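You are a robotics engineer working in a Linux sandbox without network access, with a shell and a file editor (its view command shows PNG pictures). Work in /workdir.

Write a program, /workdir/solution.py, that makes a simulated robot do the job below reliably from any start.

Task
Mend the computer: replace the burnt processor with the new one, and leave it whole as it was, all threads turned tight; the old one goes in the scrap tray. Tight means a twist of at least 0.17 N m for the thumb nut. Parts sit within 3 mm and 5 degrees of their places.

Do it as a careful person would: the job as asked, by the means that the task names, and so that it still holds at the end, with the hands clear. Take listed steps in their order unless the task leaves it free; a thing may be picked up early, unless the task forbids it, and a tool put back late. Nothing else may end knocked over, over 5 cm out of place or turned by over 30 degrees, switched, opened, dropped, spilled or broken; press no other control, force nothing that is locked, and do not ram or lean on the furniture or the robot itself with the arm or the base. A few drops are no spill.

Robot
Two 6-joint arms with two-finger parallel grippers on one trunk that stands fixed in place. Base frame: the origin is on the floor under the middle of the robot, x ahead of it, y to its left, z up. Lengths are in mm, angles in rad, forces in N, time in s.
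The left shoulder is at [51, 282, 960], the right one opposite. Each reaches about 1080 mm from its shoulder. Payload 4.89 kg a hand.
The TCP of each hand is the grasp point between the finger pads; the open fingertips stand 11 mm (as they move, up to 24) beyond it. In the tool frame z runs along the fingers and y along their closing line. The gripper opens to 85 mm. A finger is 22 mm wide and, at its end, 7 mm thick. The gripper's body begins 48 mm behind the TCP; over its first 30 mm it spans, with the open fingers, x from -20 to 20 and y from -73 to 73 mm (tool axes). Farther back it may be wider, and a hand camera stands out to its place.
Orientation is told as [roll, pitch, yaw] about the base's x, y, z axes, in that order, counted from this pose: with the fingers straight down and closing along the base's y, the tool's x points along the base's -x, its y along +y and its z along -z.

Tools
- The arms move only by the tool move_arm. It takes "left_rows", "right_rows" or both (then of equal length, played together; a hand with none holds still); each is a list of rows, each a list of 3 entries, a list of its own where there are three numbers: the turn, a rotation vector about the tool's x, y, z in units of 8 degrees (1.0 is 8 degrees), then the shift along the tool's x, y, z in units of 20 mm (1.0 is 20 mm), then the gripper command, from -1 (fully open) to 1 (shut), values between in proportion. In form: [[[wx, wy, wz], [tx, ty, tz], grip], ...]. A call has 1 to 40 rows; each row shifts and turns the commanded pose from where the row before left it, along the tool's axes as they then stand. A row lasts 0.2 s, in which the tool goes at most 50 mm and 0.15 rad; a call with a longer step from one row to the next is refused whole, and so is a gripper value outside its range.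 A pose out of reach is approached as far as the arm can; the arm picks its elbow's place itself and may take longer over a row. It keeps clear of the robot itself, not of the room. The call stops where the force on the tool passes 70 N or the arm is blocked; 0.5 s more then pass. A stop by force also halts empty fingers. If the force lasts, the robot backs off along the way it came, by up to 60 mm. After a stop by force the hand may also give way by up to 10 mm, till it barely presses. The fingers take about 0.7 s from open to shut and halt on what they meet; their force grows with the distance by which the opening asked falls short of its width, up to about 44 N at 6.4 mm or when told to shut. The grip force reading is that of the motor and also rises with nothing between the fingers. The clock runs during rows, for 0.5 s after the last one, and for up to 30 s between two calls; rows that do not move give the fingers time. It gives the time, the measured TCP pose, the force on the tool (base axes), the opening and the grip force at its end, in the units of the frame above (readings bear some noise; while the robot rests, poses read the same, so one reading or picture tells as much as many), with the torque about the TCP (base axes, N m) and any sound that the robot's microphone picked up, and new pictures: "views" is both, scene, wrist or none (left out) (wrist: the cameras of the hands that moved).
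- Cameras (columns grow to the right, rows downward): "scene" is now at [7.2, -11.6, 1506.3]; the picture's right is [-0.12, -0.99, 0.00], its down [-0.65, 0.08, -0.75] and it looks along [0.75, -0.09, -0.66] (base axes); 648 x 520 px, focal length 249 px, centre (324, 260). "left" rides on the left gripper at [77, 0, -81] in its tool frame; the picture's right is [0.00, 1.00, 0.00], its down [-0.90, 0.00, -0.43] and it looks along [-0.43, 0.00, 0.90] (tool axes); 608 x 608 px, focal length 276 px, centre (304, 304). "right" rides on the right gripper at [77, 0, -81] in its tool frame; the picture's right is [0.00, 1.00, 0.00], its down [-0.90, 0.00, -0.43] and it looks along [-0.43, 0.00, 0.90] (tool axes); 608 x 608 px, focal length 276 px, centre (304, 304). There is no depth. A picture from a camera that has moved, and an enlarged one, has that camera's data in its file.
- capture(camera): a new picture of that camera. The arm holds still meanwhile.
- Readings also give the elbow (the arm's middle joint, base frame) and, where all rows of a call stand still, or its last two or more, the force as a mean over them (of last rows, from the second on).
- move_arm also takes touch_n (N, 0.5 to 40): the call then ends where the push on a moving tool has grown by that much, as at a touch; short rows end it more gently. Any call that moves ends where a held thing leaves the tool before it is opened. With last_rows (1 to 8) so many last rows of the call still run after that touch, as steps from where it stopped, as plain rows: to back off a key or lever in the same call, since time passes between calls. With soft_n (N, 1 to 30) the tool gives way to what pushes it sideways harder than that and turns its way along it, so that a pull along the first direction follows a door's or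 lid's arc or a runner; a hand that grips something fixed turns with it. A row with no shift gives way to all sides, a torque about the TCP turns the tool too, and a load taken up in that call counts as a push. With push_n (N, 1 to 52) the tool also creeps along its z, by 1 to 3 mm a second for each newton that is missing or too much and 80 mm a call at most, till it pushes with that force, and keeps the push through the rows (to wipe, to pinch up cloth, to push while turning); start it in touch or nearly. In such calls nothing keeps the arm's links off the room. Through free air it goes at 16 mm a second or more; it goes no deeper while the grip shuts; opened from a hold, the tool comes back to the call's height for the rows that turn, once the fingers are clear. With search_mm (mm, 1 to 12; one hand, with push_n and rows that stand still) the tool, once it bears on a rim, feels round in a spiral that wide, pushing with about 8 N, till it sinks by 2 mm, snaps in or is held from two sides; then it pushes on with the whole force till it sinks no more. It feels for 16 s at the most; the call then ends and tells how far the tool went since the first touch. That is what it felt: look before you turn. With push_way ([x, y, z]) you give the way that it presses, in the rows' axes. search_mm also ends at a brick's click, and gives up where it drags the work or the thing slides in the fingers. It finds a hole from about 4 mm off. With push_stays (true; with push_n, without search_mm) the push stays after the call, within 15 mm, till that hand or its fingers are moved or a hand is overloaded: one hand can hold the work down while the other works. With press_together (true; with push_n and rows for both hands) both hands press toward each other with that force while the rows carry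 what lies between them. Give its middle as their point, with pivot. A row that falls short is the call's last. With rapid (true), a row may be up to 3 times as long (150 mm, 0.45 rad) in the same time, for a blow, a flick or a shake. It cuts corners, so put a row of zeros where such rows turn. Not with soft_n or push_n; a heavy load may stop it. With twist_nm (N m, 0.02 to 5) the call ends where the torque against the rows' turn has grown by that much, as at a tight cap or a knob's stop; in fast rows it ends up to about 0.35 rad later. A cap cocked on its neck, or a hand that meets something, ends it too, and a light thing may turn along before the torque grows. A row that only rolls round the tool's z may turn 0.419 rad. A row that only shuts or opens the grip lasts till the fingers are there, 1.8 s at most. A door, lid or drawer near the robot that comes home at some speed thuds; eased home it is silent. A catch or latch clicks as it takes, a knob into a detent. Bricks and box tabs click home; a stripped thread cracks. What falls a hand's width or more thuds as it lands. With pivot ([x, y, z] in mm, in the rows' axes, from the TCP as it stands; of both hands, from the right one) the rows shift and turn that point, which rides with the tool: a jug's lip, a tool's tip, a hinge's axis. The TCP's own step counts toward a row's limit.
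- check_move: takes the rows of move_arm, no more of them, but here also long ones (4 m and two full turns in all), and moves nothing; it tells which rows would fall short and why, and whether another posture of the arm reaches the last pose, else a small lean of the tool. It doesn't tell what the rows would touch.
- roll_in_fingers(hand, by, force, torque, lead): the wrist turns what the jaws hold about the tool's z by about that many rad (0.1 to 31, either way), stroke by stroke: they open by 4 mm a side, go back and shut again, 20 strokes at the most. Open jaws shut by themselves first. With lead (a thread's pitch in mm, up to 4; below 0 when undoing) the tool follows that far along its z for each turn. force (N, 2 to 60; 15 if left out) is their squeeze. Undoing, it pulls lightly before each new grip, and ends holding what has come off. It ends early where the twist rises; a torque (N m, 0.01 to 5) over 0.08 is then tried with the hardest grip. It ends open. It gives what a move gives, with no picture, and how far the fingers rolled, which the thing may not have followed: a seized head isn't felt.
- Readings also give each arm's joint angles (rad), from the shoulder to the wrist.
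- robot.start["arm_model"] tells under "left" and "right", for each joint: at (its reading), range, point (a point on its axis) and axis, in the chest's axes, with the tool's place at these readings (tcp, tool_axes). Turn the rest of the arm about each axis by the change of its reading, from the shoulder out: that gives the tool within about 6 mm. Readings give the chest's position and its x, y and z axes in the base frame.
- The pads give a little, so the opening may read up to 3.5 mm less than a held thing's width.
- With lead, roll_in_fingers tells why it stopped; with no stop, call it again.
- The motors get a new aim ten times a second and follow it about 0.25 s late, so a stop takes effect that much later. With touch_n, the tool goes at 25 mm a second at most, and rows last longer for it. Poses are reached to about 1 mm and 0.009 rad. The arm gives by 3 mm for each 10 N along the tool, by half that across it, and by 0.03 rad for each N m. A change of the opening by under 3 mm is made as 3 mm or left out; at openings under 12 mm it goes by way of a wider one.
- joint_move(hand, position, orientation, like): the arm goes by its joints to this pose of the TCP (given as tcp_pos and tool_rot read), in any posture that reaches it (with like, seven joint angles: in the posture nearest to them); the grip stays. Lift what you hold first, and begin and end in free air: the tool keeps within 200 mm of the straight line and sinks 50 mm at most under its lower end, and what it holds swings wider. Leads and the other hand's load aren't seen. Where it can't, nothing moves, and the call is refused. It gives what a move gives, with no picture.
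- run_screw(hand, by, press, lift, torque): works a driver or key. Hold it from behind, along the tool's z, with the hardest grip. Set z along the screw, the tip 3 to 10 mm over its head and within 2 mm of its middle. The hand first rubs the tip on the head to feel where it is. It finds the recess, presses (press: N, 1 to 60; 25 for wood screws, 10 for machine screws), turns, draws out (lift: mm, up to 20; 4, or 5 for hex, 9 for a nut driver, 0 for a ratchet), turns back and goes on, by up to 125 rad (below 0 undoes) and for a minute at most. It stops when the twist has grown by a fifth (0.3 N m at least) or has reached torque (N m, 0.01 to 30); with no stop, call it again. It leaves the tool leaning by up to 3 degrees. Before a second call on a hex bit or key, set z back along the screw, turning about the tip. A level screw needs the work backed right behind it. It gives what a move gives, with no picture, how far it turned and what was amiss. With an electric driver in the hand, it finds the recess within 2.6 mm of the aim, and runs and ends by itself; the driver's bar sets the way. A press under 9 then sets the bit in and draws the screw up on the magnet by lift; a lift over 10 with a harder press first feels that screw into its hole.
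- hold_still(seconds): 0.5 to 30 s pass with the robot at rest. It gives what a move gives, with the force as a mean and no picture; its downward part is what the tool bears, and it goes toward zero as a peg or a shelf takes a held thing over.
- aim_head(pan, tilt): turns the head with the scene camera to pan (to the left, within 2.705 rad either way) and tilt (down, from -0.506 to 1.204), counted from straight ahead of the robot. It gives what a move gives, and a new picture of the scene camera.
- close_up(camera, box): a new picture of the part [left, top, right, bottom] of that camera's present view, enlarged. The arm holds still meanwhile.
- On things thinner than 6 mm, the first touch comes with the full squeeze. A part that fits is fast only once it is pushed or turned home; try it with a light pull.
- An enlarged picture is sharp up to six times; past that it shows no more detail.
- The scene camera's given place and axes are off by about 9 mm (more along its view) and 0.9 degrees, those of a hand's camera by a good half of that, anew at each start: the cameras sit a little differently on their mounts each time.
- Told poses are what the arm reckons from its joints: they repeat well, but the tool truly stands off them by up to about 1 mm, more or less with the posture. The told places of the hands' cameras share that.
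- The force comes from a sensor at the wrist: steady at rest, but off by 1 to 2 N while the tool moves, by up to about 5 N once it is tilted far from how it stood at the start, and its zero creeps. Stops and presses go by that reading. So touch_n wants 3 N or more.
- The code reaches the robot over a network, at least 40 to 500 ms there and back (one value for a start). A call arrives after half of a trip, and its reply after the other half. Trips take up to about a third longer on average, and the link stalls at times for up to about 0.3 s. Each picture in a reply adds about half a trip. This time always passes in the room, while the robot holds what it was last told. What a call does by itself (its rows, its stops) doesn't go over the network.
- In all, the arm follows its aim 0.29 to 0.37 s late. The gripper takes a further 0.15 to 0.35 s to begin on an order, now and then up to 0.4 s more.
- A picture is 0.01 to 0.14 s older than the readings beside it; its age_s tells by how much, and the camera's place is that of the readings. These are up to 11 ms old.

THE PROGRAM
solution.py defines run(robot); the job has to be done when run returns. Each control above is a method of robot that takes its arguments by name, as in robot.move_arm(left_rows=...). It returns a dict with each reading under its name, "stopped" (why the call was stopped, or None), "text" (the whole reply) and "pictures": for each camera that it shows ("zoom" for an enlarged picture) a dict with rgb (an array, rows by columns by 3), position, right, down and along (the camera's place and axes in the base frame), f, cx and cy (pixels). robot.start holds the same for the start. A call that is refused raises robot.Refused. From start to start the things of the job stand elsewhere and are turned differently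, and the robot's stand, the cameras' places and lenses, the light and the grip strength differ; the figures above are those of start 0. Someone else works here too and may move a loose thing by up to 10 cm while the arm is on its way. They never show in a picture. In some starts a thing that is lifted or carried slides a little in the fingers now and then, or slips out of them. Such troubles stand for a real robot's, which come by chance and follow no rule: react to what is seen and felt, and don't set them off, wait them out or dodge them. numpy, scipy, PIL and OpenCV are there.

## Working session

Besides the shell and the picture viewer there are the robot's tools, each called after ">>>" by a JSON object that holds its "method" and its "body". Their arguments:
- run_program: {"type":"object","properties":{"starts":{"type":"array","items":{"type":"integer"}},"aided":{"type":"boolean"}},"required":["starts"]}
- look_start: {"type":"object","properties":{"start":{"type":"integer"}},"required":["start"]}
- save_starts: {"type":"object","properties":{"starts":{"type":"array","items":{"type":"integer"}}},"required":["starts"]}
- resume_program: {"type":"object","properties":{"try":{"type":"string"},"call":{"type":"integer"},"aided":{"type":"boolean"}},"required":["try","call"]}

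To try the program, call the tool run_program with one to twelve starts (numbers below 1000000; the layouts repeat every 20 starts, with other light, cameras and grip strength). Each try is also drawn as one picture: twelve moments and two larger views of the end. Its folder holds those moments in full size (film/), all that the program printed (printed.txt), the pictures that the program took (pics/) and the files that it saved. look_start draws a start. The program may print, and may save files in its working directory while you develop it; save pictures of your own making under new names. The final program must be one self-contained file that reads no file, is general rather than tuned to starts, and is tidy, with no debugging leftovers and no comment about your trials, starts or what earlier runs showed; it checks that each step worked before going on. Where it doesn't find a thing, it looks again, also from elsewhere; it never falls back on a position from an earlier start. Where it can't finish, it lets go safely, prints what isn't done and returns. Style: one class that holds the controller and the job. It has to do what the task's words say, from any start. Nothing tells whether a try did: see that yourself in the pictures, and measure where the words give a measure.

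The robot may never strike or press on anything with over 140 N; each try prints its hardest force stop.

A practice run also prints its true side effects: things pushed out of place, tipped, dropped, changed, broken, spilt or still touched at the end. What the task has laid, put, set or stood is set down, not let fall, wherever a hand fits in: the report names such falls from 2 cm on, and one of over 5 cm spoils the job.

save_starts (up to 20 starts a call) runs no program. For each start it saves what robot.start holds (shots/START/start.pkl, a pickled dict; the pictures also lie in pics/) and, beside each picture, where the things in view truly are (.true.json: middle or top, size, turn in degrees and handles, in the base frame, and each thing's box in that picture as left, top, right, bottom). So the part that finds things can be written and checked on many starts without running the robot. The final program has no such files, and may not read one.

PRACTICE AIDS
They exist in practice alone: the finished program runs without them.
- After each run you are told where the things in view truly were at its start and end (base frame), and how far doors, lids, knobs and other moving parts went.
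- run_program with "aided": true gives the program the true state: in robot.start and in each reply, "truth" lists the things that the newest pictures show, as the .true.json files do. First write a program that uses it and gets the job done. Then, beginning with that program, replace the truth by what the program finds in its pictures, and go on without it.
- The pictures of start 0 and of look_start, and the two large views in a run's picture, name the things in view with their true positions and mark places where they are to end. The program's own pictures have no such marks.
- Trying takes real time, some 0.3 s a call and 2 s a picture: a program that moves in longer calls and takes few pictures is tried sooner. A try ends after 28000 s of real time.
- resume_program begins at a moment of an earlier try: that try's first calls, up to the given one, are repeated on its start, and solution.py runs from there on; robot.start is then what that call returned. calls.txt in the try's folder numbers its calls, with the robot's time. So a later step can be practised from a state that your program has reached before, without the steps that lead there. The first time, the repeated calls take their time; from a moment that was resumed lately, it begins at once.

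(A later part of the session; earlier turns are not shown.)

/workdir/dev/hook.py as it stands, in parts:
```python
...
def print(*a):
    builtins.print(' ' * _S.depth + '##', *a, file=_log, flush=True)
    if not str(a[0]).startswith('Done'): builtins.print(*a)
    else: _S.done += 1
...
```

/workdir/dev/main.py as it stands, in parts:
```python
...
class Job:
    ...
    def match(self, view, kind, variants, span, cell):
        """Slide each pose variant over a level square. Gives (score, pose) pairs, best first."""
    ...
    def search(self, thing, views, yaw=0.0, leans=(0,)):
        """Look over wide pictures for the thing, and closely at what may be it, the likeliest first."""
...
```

View /tmp/m.png

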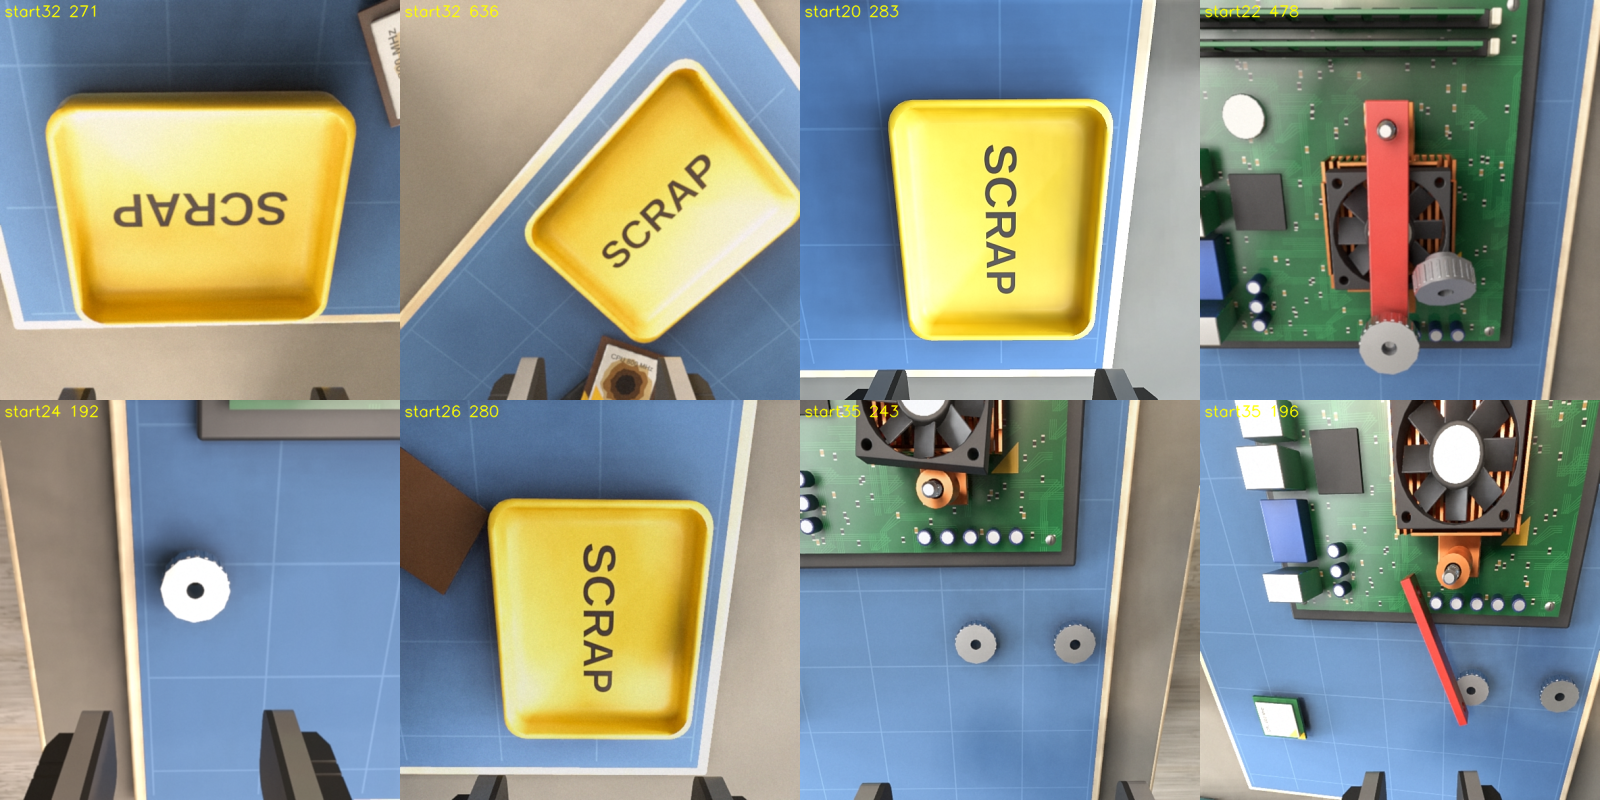

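```bash
cd /workdir; cat > dev/ctx.py <<'EOF'
import sys,re
run,lo,hi=sys.argv[1],int(sys.argv[2]),int(sys.argv[3]); n=0; last=None
skip=('refine','has_colours','close_up','turned_to','confirm False','> inspect','< locate','< pick','> pick','< plan') if '-v' not in sys.argv else ()
if '-q' in sys.argv: skip+=('recognise',)
for l in open(f'/workdir/runs/{run}/log.txt'):
    m=re.match(r' *\.(\d+) ',l) or re.search(r'(?:close_up|capture) v(\d+)',l)
    if m:n=int(m.group(1))
    if '-q' in sys.argv and re.match(r' *\.(\d+) ',l): continue
    if lo<=n<=hi and l!=last and not any(s in l for s in skip): print((('%d'%n if '-q' in sys.argv else '')+re.sub(r'\((right|left) hand\): the force on the tool changed.*','TOUCH',l.rstrip()))[:170])
    last=l
EOF
python3 dev/ctx.py 025_start26 271 277; python3 dev/ctx.py 025_start26 282 300 -q; echo; python3 dev/ctx.py 025_start20 268 280;  python3 dev/ctx.py 025_start20 285 325 -q
```

```text
  < recognise (<tray [100.0 -189.9 0.0 y0.1 l0.0,0.0] 0.94>)
  < confirm True tray[100.1 -189.8 0.0 y0.0 l0.0,0.0]TRUE[99.6 -190.0 0..22 y0 t0]
 < inspect True tray[100.1 -189.8 0.0 y0.0 l0.0,0.0]TRUE[99.6 -190.0 0..22 y0 t0]
> locate burnt processor
  .272 t504 r n2  p[888.8, -205.2, 902.6] r[0.004, -0.002, -1.571] F[0.0, 0.0, -0.6] Tz-0.01 o50.8
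  < recognise (<chip_over [112.2 -161.0 8.0 y-89.8 l0.0,0.0] 0.66>,<chip_over [27.5 -150.1 0.0 y-35.5 l0.0,0.0] 1.00>)
  .274 t508 r n12  p[868.8, -170.8, 854.1] r[-0.004, -0.005, -0.002] F[0.6, -0.5, -0.3] Tz-0.02 o50.8
  < recognise (<chip_over [28.1 -149.7 0.0 y-35.3 l0.0,0.0] 1.00>,<chip [-13.9 -176.1 0.0 y0.5 l0.0,0.0] 0.70>,<chip_over [28.1 -149.7 0.0 y-35.3 l0.0,0.0] 1.00>)
  < confirm True chip_over[27.8 -149.9 0.0 y-35.4 l0.0,0.0]TRUE[27.6 -150.0 0..6 y235 t180]
 < inspect True chip_over[27.8 -149.9 0.0 y-35.4 l0.0,0.0]TRUE[27.6 -150.0 0..6 y235 t180]
 > grip burnt processor right [0.0 0.0 22.1 y0.0 l0.0,0.0] None
  .276 t512 r n5  p[842.8, -171.0, 819.7] r[-0.004, -0.004, -0.618] F[-0.1, -0.5, -0.4] Tz-0.02 o50.8
  .277 t514 r n6 {'touch_n': 6} p[843.4, -170.8, 799.9] r[-0.007, -0.002, -0.616] F[-0.1, -0.4, 1.0] Tz0.02 o50.8 row 6 TOUCH
 < grip False
> locate scrap tray
282  < confirm True tray[100.5 -189.7 0.0 y-0.0 l0.0,0.0]TRUE[99.6 -190.0 0..22 y0 t0]
282 < inspect True tray[100.5 -189.7 0.0 y-0.0 l0.0,0.0]TRUE[99.6 -190.0 0..22 y0 t0]
282> locate burnt processor
286  < confirm True chip_over[27.9 -149.9 0.0 y-35.4 l0.0,0.0]TRUE[27.6 -150.0 0..6 y235 t180]
286 < inspect True chip_over[27.9 -149.9 0.0 y-35.4 l0.0,0.0]TRUE[27.6 -150.0 0..6 y235 t180]
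286 > grip burnt processor right [0.0 0.0 22.1 y0.0 l0.0,0.0] None
288 < grip False
288> locate scrap tray
293  < confirm True tray[100.2 -189.7 0.0 y0.0 l0.0,0.0]TRUE[99.6 -190.0 0..22 y0 t0]
293 < inspect True tray[100.2 -189.7 0.0 y0.0 l0.0,0.0]TRUE[99.6 -190.0 0..22 y0 t0]
293> locate burnt processor
297  < confirm True chip_over[27.9 -149.8 0.0 y-35.3 l0.0,0.0]TRUE[27.6 -150.0 0..6 y235 t180]
297 < inspect True chip_over[27.9 -149.8 0.0 y-35.3 l0.0,0.0]TRUE[27.6 -150.0 0..6 y235 t180]
297 > grip burnt processor right [0.0 0.0 22.1 y0.0 l0.0,0.0] None
299 < grip False
299> locate scrap tray

  < capture v268
  .269 t551 r n7  p[920.2, -275.6, 955.1] r[0.042, -0.199, -0.003] F[-0.5, 0.7, 0.1] Tz-0.04 o51.6
  < capture v270
   .271 t554 r n8  p[734.5, -318.5, 844.3] r[-0.002, -0.007, 0.004] F[0.0, 0.4, -0.4] Tz0.0 o51.6
   < recognise (<chip_over [-100.7 -194.2 -6.4 y0.2 l0.0,0.0] 0.77>,<chip [-111.8 -168.2 0.0 y0.1 l0.0,0.0] 0.63>,<chip_over [-112.6 -193.3 4.0 y0.2 l0.0,0.0] 0.75>)
   .273 t559 r n12  p[702.2, -339.4, 858.9] r[0.002, -0.007, -1.572] F[0.4, 0.8, -0.2] Tz0.01 o51.6
   < recognise (<chip_over [-113.2 -178.9 4.0 y0.1 l0.0,0.0] 0.75>,<chip [-110.4 -202.1 -0.5 y2.4 l-16.0,-10.1] 0.68>,<chip_over [-114.8 -178.0 19.1 y0.1 l0.0,0.0] 0.75>)
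   < confirm True chip_over[-114.7 -178.0 19.2 y0.2 l0.0,0.0]TRUE[-21.4 -64.0 16..55 y90 t64]
  < inspect True chip_over[-114.7 -178.0 19.2 y0.2 l0.0,0.0]TRUE[-21.4 -64.0 16..55 y90 t64]
 < search True
 > grip burnt processor right [0.0 0.0 22.1 y-90.0 l0.0,0.0] None
  .275 t563 r n3  p[699.7, -297.0, 821.0] r[0.0, 0.002, -1.569] F[0.5, 0.4, 0.2] Tz0.02 o51.6
  .276 t564 r n2 {'touch_n': 6} p[699.8, -297.4, 811.4] r[0.0, 0.003, -1.569] F[-0.2, 0.1, -0.3] Tz0.01 o51.6
  < confirm True chip_over[-114.9 -178.9 20.0 y0.2 l0.0,0.0]TRUE[-21.4 -64.0 16..55 y90 t64]
  .278 t566 r n2 {'touch_n': 6} p[699.7, -298.1, 808.6] r[0.0, 0.003, -1.571] F[-0.7, 0.4, 0.2] Tz0.02 o51.6
   .279 t567 r n7 {'touch_n': 4.0} p[699.8, -298.1, 800.4] r[0.002, 0.002, -1.569] F[-1.8, 0.3, 1.3] Tz0.02 o52.1 row 6 TOUCH
   .280 t569 r n4 {'touch_n': 4.0} p[699.8, -298.0, 800.5] r[0.002, 0.002, -1.571] F[-1.1, 0.9, 1.9] Tz0.02 o51.6 row 3 TOUCH
  < lower 8.44 at [-115.1 -178.4 50.5 y-90.1 l0.1,-0.1] goal [-114.9 -178.9 42.1 y-89.8 l0.0,0.0]
 < grip False
> locate scrap tray
285  < confirm True tray[99.9 -190.1 0.0 y0.1 l0.0,0.0]TRUE[99.6 -190.0 0..22 y0 t0]
285 < inspect True tray[99.9 -190.1 0.0 y0.1 l0.0,0.0]TRUE[99.6 -190.0 0..22 y0 t0]
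285> locate burnt processor
289  < confirm True chip_over[-115.7 -176.8 24.2 y0.1 l0.0,0.0]TRUE[-21.4 -64.0 16..55 y90 t64]
289 < inspect True chip_over[-115.7 -176.8 24.2 y0.1 l0.0,0.0]TRUE[-21.4 -64.0 16..55 y90 t64]
289 > grip burnt processor right [0.0 0.0 22.1 y0.0 l0.0,0.0] None
292  < confirm True chip_over[-115.7 -177.4 24.2 y0.1 l0.0,0.0]TRUE[-21.4 -64.0 16..55 y90 t64]
295  < lower 12.20 at [-115.7 -177.6 58.5 y-0.2 l0.2,0.2] goal [-115.7 -177.4 46.3 y0.1 l0.0,0.0]
295 < grip False
295> locate scrap tray
300  < confirm True tray[100.0 -190.0 0.0 y0.1 l0.0,0.0]TRUE[99.6 -190.0 0..22 y0 t0]
300 < inspect True tray[100.0 -190.0 0.0 y0.1 l0.0,0.0]TRUE[99.6 -190.0 0..22 y0 t0]
300> locate burnt processor
304  < confirm True chip_over[-115.4 -177.6 24.2 y0.1 l0.0,0.0]TRUE[-21.4 -64.0 16..55 y90 t64]
304 < inspect True chip_over[-115.4 -177.6 24.2 y0.1 l0.0,0.0]TRUE[-21.4 -64.0 16..55 y90 t64]
304 > grip burnt processor right [0.0 0.0 22.1 y-90.0 l0.0,0.0] None
307  < confirm True chip_over[-115.4 -177.3 24.2 y0.1 l0.0,0.0]TRUE[-21.4 -64.0 16..55 y90 t64]
309  < lower 4.20 at [-115.4 -177.5 50.5 y-90.1 l-0.3,-0.2] goal [-115.4 -177.3 46.3 y-89.9 l0.0,0.0]
309 < grip False
309> locate scrap tray
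314  < confirm True tray[100.0 -190.1 0.0 y0.0 l0.0,0.0]TRUE[99.6 -190.0 0..22 y0 t0]
314 < inspect True tray[100.0 -190.1 0.0 y0.0 l0.0,0.0]TRUE[99.6 -190.0 0..22 y0 t0]
314> locate burnt processor
318  < confirm True chip_over[-115.5 -191.4 24.2 y0.2 l0.0,0.0]TRUE[-21.4 -64.0 16..55 y90 t64]
318 < inspect True chip_over[-115.5 -191.4 24.2 y0.2 l0.0,0.0]TRUE[-21.4 -64.0 16..55 y90 t64]
318 > grip burnt processor right [0.0 0.0 22.1 y0.0 l0.0,0.0] None
321  < confirm True chip_over[-115.5 -191.4 24.2 y0.2 l0.0,0.0]TRUE[-21.4 -64.0 16..55 y90 t64]
324  < lower 12.30 at [-115.1 -191.9 58.6 y0.1 l0.1,0.2] goal [-115.5 -191.4 46.3 y0.2 l0.0,0.0]
324 < grip False
324> locate scrap tray
```

```bash
cd /workdir; ls; wc -l dev/main.py; sed -n 1,420p dev/main.py
```

```text
__pycache__
dev
pics
runs
shots
solution.py
start0
1482 dev/main.py
"""Replace the burnt processor of the computer that lies on the blue work mat.

Poses are 4x4 matrices in the mat's frame: the origin is in its middle, z points up from its
top, lengths are in mm. A part's frame lies in the middle of its underside. A hand's frame is
its tool frame turned so that z points up, and y along the closing line, when the fingers hang.
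"""
from itertools import product
from types import SimpleNamespace

import cv2
import numpy as np
from numpy.lib.stride_tricks import sliding_window_view
from numpy.linalg import inv, norm
from scipy.ndimage import gaussian_filter1d
from scipy.optimize import least_squares
from scipy.spatial.transform import Rotation


def frame(place=(0, 0, 0), turn=(0, 0, 0)):
    pose = np.eye(4)
    pose[:3, :3] = Rotation.from_rotvec(turn).as_matrix()
    pose[:3, 3] = place
    return pose


def flat(place=(0, 0, 0), yaw=0.0):
    return frame(place, (0, 0, yaw))


def raised(pose, height):
    return frame((0, 0, height)) @ pose


def carried(pose, points):
    return np.asarray(points, float) @ pose[:3, :3].T + pose[:3, 3]


def twist_of(pose):
    return np.r_[pose[:3, 3], Rotation.from_matrix(pose[:3, :3]).as_rotvec()]


def lean_of(pose):
    """The rotation vector that tips the vertical onto the pose's z axis."""
    axis = np.cross((0, 0, 1), pose[:3, 2])
    return axis / max(norm(axis), 1e-9) * np.arctan2(norm(axis), pose[2, 2])


def yaw_of(pose):
    upright = frame(turn=-lean_of(pose)) @ pose
    return np.arctan2(upright[1, 0], upright[0, 0])


def wrapped(angle, period=2 * np.pi):
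    return (angle + period / 2) % period - period / 2


def first(option):
    return option[0]


def rim(points, normals, z, wall):
    """The edge of a level face at these points and, where it has a wall, the foot of that.

    A row holds a point, the direction of the edge, and the normals of the two faces that meet
    there, each as long as its face is wide.
    """
    faces = [(z, (0, 0, 10))] + [(z - wall, (0, 0, -10))] * bool(wall)
    return [((x, y, height), (-ny, nx, 0), face, (wall * nx, wall * ny, 0) if wall else face)
            for height, face in faces for (x, y), (nx, ny) in zip(points, normals)]


def edge(normal, offset, ends, z, wall=0.0):
    nx, ny = normal
    along = np.linspace(*ends, max(2, int(min(abs(ends[1] - ends[0]) / 1.5, 40))))
    points = [(nx * offset + abs(ny) * s, ny * offset + abs(nx) * s) for s in along]
    return rim(points, [normal] * len(along), z, wall)


def oblong(half_x, half_y, z, wall=0.0, at=(0, 0), corner=1.5):
    rows = []
    for sign in (-1, 1):
        rows += edge((sign, 0), half_x + sign * at[0],
                     (at[1] - half_y + corner, at[1] + half_y - corner), z, wall)
        rows += edge((0, sign), half_y + sign * at[1],
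                     (at[0] - half_x + corner, at[0] + half_x - corner), z, wall)
    return rows


def circle(count):
    angles = np.linspace(0, 2 * np.pi, count, endpoint=False)
    return np.c_[np.cos(angles), np.sin(angles)]


def ring(radius, z, wall=0.0, at=(0, 0)):
    normals = circle(int(10 + 3 * radius))
    return rim(at + radius * normals, normals, z, wall)


def collar(radius, z, wall):
    """A round edge that shows only where its wall does."""
    return [(point, way, side, side) for point, way, _, side in ring(radius, z, wall) if point[2] == z]


def posts(corners, low, high):
    """The upright edges of a prism whose corners are given counter-clockwise."""
    sides = np.roll(corners, -1, 0) - corners
    normals = np.c_[sides[:, 1], -sides[:, 0], np.zeros(len(sides))]
    return [((*corner, z), (0, 0, 1), normals[k - 1], normals[k])
            for k, corner in enumerate(corners) for z in np.arange(low + 1, high - 0.5, 1.3)]


def beneath(rows):
    """The same edges on a face that looks down."""
    return list(np.array(rows) * ((1, 1, 1), (1, 1, 1), (1, 1, -1), (1, 1, -1)))


def shape(name, size, period, edges, levels=(0,), body=np.eye(4), **details):
    return SimpleNamespace(name=name, size=np.array(size, float), period=period, body=body,
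                           edges=np.array(edges, float), levels=np.array(levels), **details)


def piece(name, size, period, edges, level, rests=(), **details):
    return shape(name, size, period, edges, (0, CIRCUIT_BOARD, level) + rests, level=level, **details)


def lying(kind, turn, period, more_edges, **details):
    """The shape of a part that has fallen over by this turn; body is the part's pose in it."""
    half = abs(frame(turn=turn)[:3, :3]) @ (kind.size * (1, 1, 0.5))
    body = frame((0, 0, half[2]), turn) @ flat((0, 0, -kind.size[2] / 2))
    edges = np.array(list(kind.edges) + more_edges) @ body[:3, :3].T
    edges[:, 0] += body[:3, 3]
    return shape(kind.name, half * (1, 1, 2), period, edges, kind.levels, body, level=0, entry=0,
                 **details)


def item(name, *kinds):
    return SimpleNamespace(name=name, kinds=kinds, kind=kinds[0], pose=None, home=None,
                           fallen=False, views=[], missed=[])


def sighting(kind, pose, support=0.0, views=()):
    """A way in which a thing may lie. Its odds are best if it lies flat on a known level."""
    oddity = 0.08 * (abs(kind.levels - pose[2, 3]).min() > 0.01) + 0.08 * (norm(lean_of(pose)) > 0.01)
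    return SimpleNamespace(kind=kind, pose=pose, support=support, odds=support - oddity, views=views)


def likeliest(sightings):
    return sorted(sightings, key=lambda seen: -seen.odds)


MAT = np.array([155.0, 270.0])    # half size of the blue field
GRID = 50                         # spacing of the lines printed on it
TRAY_FLOOR = 4.0
CIRCUIT_BOARD = 16.0              # height of its top
RAILS = 8.0                       # height of the rails under the new processor
STUD = 42.0                       # from the middle of the socket
STUD_TOP = 85.0
SQUARE = np.array([(1, 1), (-1, 1), (-1, -1), (1, -1)])

# The parts. size: half width, half length and height. period: the turn after which a part looks
# the same. level: the height of its underside in the computer. tip: how high over its underside
# the fingertips grip it. entry: how far over its level it has to be lifted to come clear.
NUT = piece('nut', (12.3, 12.3, 14.7), 0, ring(12.3, 14.7, 10) + ring(3.3, 14.7),
            level=74.7, tip=5.3, entry=10.5)
BAR = piece('bar', (8, 52, 6), np.pi,
            oblong(7.95, 51.85, 6, 5) + ring(3.7, 6, at=(0, STUD)) + ring(3.7, 6, at=(0, -STUD)),
            level=68.7, tip=0.3, entry=16.5)
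FAN = piece('fan', (25, 25, 12), np.pi / 2,
            oblong(24.95, 24.95, 12, 12) + ring(23.65, 12) + ring(9, 11.6)
            + sum((ring(2.1, 12, at=at) for at in 20.5 * SQUARE), []),
            level=55.8, tip=6.3, entry=6.0)
COOLER = piece('cooler', (28, 50, 38.2), np.pi,
               sum((ring(7.5, 38.2, at=(0, s * STUD)) + ring(3.55, 38.2, at=(0, s * STUD))
                    + edge((s, 0), 27.45, (-19, 19), 31.2) + edge((0, s), 26.9, (-19, 19), 31.2)
                    for s in (-1, 1)), []),
               level=30.3, tip=11.0, entry=55.0)
CHIP = piece('chip', (20, 20, 6), np.pi / 2, oblong(20, 20, 1.9, 1.7) + oblong(16.4, 16.4, 6),
             level=24.2, rests=(TRAY_FLOOR, RAILS), tip=-2.7, entry=7.0)
TRAY = shape('tray', (42.5, 50, 22), np.pi,
             oblong(42.5, 50, 22, corner=13) + oblong(39.5, 47, 22, corner=10))
SOCKET = shape('socket', (25, 48, 28.2), np.pi,
               sum((edge((0, s), 25, (-24, 24), 28.2) + edge((s, 0), 25, (13, 24), 28.2)
                    + edge((s, 0), 25, (-24, -13), 28.2) + ring(5.9, 30.1, at=(0, s * STUD))
                    for s in (-1, 1)), []))
BOARD = shape('board', (120, 105, 16), 2 * np.pi,
              oblong(95, 95, 6.4, at=(25, -10)) + oblong(85, 85, 16.4, at=(25, -10))
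              + oblong(13, 14, 18.4, at=(68, -4)) + ring(10, 19.4, at=(69, -44)))

# How parts may lie after a fall. righting: the turn that brings them back toward upright.
# inset: where along their y the fingertips grip them for it, if the hand has to lean far over.
SIDEWAYS, OVER, QUARTER = (-np.pi / 2, 0, 0), (np.pi, 0, 0), (np.pi / 2, 0, 0)
NECK = collar(7, -0.2, 4.9) + beneath(ring(3.3, -0.2))
STRUTS = beneath(ring(23.65, 0) + ring(10.4, 0.5) + sum((ring(2.1, 0, at=at) for at in 20.5 * SQUARE), []))
NUTS = (NUT,
        lying(NUT, SIDEWAYS, 2 * np.pi, NECK + posts(12.4 * circle(80), 4.7, 14.7) + posts(7 * circle(40), 0, 4),
              tip=1.0, righting=QUARTER, inset=-0.5),
        lying(NUT, OVER, 0, NECK + collar(7, 4.7, 4.9), tip=1.0, righting=QUARTER, inset=-5.5))
FANS = (FAN,
        lying(FAN, SIDEWAYS, 2 * np.pi, posts(24.95 * SQUARE, 0, 12), tip=14.0, righting=QUARTER, inset=1.0),
        lying(FAN, OVER, np.pi / 2, STRUTS, tip=1.0, righting=QUARTER, inset=-8.0))
CHIPS = (CHIP, lying(CHIP, OVER, np.pi / 2, [], tip=-0.5, righting=(1.85, 0, 0), inset=2.0))
BARS = (BAR, lying(BAR, (0, np.pi / 2, 0), 2 * np.pi, posts(SQUARE * (7.95, 51.85), 1, 6),
                   tip=10.5, righting=(0, -0.65, 0), inset=None))
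STEEP = 1.0                       # rad that the hand leans to turn a part over

# What stands up from the mainboard, whose frame lies under the socket: middle, half size, top.
BOARD_BLOCKS = (((25, -10), (95, 95), 17), ((25, -78), (76, 11), 47), ((100, 5), (11, 70), 48),
                ((-12, 66), (29, 5), 30), ((72, 49), (5, 16), 30),
                ((0, STUD), (4, 4), STUD_TOP), ((0, -STUD), (4, 4), STUD_TOP))
# Points on the yellow corner of the processor, and on the yellow mark beside the socket.
MARKS = {'chip': ((-18.2, 18.2, 2), (-14, 14, 6), (-13, 13.5, 6)),
         'socket': ((-31, 32, 16), (-30, 33, 16), (-32, 31, 16))}
PITCH = 1.0                       # of the studs' thread
TIGHT = 0.17                      # N m that the task asks of a nut
TWIST = 0.27                      # N m that it is given
PULL = 8.0                        # N that lift any part, but not the computer
SPREAD = 11.0                     # by how much the fingers open wider than a part
TRIES = 12

SIDES = {'left': 1, 'right': -1}
TOOL_AXES = np.array([-1, 1, -1])    # signs that take a hand's axes to its tool's
WRIST_RANGE = 2.8
FINEST_STEP = np.array([0.65, 0.65, 0.65, 0.006, 0.006, 0.006])
LEVEL_AXES, UPRIGHT_AXES, ALL_AXES = (0, 1, 5), (0, 1, 2, 5), range(6)
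# Where the left hand looks at the grid from; the right one mirrors it: place, lean and yaw.
STANCES = (((-40, 150, 185), (0, 0), 0), ((-40, 150, 175), (0, 0), 1.1),
           ((-40, 150, 170), (0, 0), 2.2), ((-60, 40, 150), (0, 0), 1.6),
           ((-70, -150, 160), (0, 0), 0.8), ((-80, -60, 150), (0, 0), -1.2),
           ((-80, 130, 165), (0, 0), -2.2), ((-90, 190, 135), (0, 0), -1.4),
           ((-70, 160, 150), (0, -0.45), -0.3), ((-60, 190, 160), (0.35, 0), 0),
           ((10, 150, 170), (-0.25, -0.25), 0.3))


class Job:
    """The controller of both arms, and the repair done with it."""

    def __init__(self, robot):
        self.robot = robot
        self.state = robot.start
        self.hand = 'right'
        self.aim = {hand: self.told(hand) for hand in SIDES}
        self.opening = dict.fromkeys(SIDES, 85.0)
        self.base = {hand: np.eye(4) for hand in SIDES}
        self.lens = {hand: self.view_of(robot.start['pictures'][hand]) for hand in SIDES}
        self.mount = {hand: inv(self.aim[hand]) @ self.lens[hand].pose for hand in SIDES}
        self.sight = {}
        self.load, self.hold = None, None
        self.overviews, self.stands = [], []
        self.board, self.tray = item('mainboard', BOARD), item('scrap tray', TRAY)
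        self.new, self.burnt = item('new processor', *CHIPS), item('burnt processor', *CHIPS)
        self.nuts = [item('first nut', *NUTS), item('second nut', *NUTS)]
        self.stack = [item('cooler', COOLER), item('fan', *FANS), item('clamp bar', *BARS)] + self.nuts
        self.parts = [self.new, self.burnt] + self.stack
        self.things = [self.board, self.tray] + self.parts
        self.seat = np.eye(4)

    # ---------------------------------------------------------------- moving

    def told(self, hand):
        """The hand's pose in the base frame, as its arm reckons it."""
        turn = Rotation.from_euler('xyz', self.state[hand + '_tool_rot']).as_rotvec()
        return frame(self.state[hand + '_tcp_pos'], turn)

    def where(self):
        return self.base[self.hand] @ self.told(self.hand)

    def aimed(self):
        return self.base[self.hand] @ self.aim[self.hand]

    def posture(self, hand, pose):
        """The mm of reach left at a pose, and how far the last joint is from its middle."""
        told = inv(self.base[hand]) @ pose
        wrist = carried(told, (0, 0, 242)) - (60, 420 * SIDES[hand], 960)
        heading = (np.arctan2(wrist[1], wrist[0])
                   + SIDES[hand] * np.arcsin(133.3 / max(norm(wrist[:2]), 134)))
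        across = np.array([-np.sin(heading), np.cos(heading), 0])
        outward = np.cross(across, told[:3, 2])
        outward /= norm(outward)
        stretch = wrist - across * (wrist @ across) - 99.7 * outward
        headroom = carried(pose, (0, 0, 242))[2] - 99.7 * outward[2] - 150
        return min(817 - norm(stretch), headroom), np.arctan2(-outward @ told[:3, 1], outward @ told[:3, 0])

    def spare(self, hand, pose):
        """How well a hand reaches a pose and the air over it, in mm; below zero it does not."""
        reach, winding = self.posture(hand, raised(pose, 45))
        return min(reach - 2, 400 * (WRIST_RANGE + 0.1 - abs(winding)))

    @staticmethod
    def strain(spare):
        """What it costs to work with so little reach to spare."""
        return np.interp(spare, (0, 12, 50), (30, 14, 0))

    def effort(self, hand, pose):
        """What it costs to change to this hand and to roll its wrist to a pose."""
        now = self.base[hand] @ self.aim[hand]
        return 2.5 * abs(self.posture(hand, pose)[1] - self.posture(hand, now)[1]) + 8 * (hand != self.hand)

    def wound(self, hand, pose, winding):
        return pose @ flat(yaw=winding - self.posture(hand, pose)[1])

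    def row(self, step=np.zeros(6)):
        shift, turn = step[:3] * TOOL_AXES / 20, step[3:] * TOOL_AXES / np.radians(8)
        return [turn.tolist(), shift.tolist(), 1 - 2 * self.opening[self.hand] / 85]

    def play(self, rows, **limits):
        """Run rows; gives why they were stopped, or ''. Notes a load that has left the fingers."""
        self.state = self.robot.move_arm(**{self.hand + '_rows': rows}, **limits)
        stop = self.state['stopped'] or ('out of reach' * ('out of reach' in self.state['text']))
        if self.load and 'left the tool' in stop:
            self.state = self.robot.move_arm(**{self.hand + '_rows': [self.row()]})
        if self.load and self.gap() < 1.2 * self.load.kind.size[0] - 1:
            print('The', self.load.name, 'has slipped out of the fingers.')
            self.load.fallen = True
            self.release()
            return 'slipped'
        return stop

    def follow(self, path, **limits):
        hand = self.hand
        path = [inv(self.base[hand]) @ pose for pose in path]
        for done in range(0, len(path), 40):
            poses = [self.aim[hand]] + path[done:done + 40]
            stop = self.play([self.row(twist_of(inv(a) @ b)) for a, b in zip(poses, poses[1:])],
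                             **limits)
            self.aim[hand] = self.told(hand) if stop else poses[-1]
            if "row's line" in stop:
                way = (poses[-1] - poses[0])[:3, 3]
                share = (self.told(hand) - poses[0])[:3, 3] @ way / (way @ way)
                self.aim[hand] = frame(share * way) @ poses[0]
            if stop:
                return stop
        return ''

    def between(self, start, goal, step):
        """Poses on the straight way, with the wrist turning the way that its range allows."""
        turn = yaw_of(goal) - yaw_of(start)
        winding = self.posture(self.hand, goal)[1] - self.posture(self.hand, start)[1]
        turn = winding + wrapped(turn - winding)
        shift, tipping = (goal - start)[:3, 3], lean_of(goal) - lean_of(start)
        count = int(max(norm(shift) / step, (abs(turn) + norm(tipping)) / 0.14)) + 1
        return [frame(start[:3, 3] + share * shift, lean_of(start) + share * tipping)
                @ flat(yaw=yaw_of(start) + share * turn) for share in np.linspace(0, 1, count + 1)]

    def line(self, goal, step=30, **limits):
        return self.follow(self.between(self.aimed(), goal, step)[1:], **limits)

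    def anchor(self):
        """Take the arm's reading as its aim, where they differ by more than its finest step."""
        aim, told = self.aim[self.hand], self.told(self.hand)
        error = np.r_[(told - aim)[:3, 3], twist_of(told @ inv(aim))[3:]]
        shift, turn = np.split(error * (abs(error) > FINEST_STEP), 2)
        self.aim[self.hand] = frame(aim[:3, 3] + shift, turn) @ frame(turn=twist_of(aim)[3:])

    def line_up(self, goal):
        """Come exactly over a goal, a little lower than the hand is now."""
        self.anchor()
        self.line(raised(goal, self.aimed()[2, 3] - goal[2, 3] - 3), 3, touch_n=6)

    def lower(self, goal, force=4.0):
        """Go gently down till the goal or a touch; gives the height left."""
        for _ in range(2):
            before = self.where()[2, 3]
            stop = self.line(goal, 2.5, touch_n=force)
            left = self.where()[2, 3] - goal[2, 3]
            if not stop or left < 5 or before - self.where()[2, 3] < 2:
                break
        return left

    def roll(self, angle, **limits):
        count = int(abs(angle) / 0.4) + 1
        start = self.aim[self.hand]
        stop = self.play([self.row(np.r_[np.zeros(5), angle / count])] * count, **limits)
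        self.aim[self.hand] = self.told(self.hand) if stop else start @ flat(yaw=angle)
        return stop

    def wind(self, winding, **limits):
        return self.roll(winding - self.posture(self.hand, self.aimed())[1], **limits)

    def fingers(self, opening):
        self.opening[self.hand] = min(opening, 85.0)
        self.play([self.row()])

    def gap(self):
        return self.state[self.hand + '_opening']

    @staticmethod
    def fingertips(opening):
        """How far the fingertips stand beyond the TCP."""
        return np.interp(opening, (0, 24, 40, 56, 70, 85), (23.9, 23.7, 22.6, 19.7, 16.1, 11))

    def hand_points(self, opening):
        """Points on the underside of the fingers, the gripper's body and the camera."""
        half, tip = opening / 2, -self.fingertips(opening)
        quarter = ((11, half, tip), (11, half + 7, tip), (0, half + 4, tip), (11, half + 13, tip + 20),
                   (18, half + 30, tip + 45), (30, 73, 48), (30, 36, 48), (30, 0, 48), (45, 40, 110),
                   (60, 40, 180), (60, 40, 260))
        return np.array([(sx * x, sy * y, z) for x, y, z in quarter for sx, sy in SQUARE]
                        + [(x, y, 58) for x in (-60, -97) for y in (-20, 20)])

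    @staticmethod
    def hull(kind, heights=(0, 1)):
        """Points on the underside and the top of the box round a part."""
        across = (np.linspace(-half, half, 2 + int(half / 4)) for half in kind.size[:2])
        return np.array(list(product(*across, kind.size[2] * np.array(heights))))

    def distances(self, points, but=None):
        """For each obstacle and point: the level distance between them, and the height over it."""
        boxes = [(flat(), (0, 0), 0)] + [(pose, CHIP.size[:2], RAILS) for pose in self.stands]
        for thing in self.things:
            if thing.pose is None or thing is but or thing is self.load:
                continue
            if thing is self.board:
                boxes += [(thing.pose @ flat((*at, 0)), half, top) for at, half, top in BOARD_BLOCKS]
            else:
                footing = flat((*thing.pose[:2, 3], 0), yaw_of(thing.pose))
                extent = abs(carried(inv(footing) @ thing.pose, self.hull(thing.kind))).max(0)
                boxes.append((footing, extent[:2], extent[2]))
        outside = np.array([abs(carried(inv(pose), points)[..., :2]) - half for pose, half, _ in boxes])
        return (norm(np.maximum(outside, 0), axis=-1) + np.minimum(outside.max(-1), 0),
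                np.array([points[..., 2] - top for _, _, top in boxes]))
```

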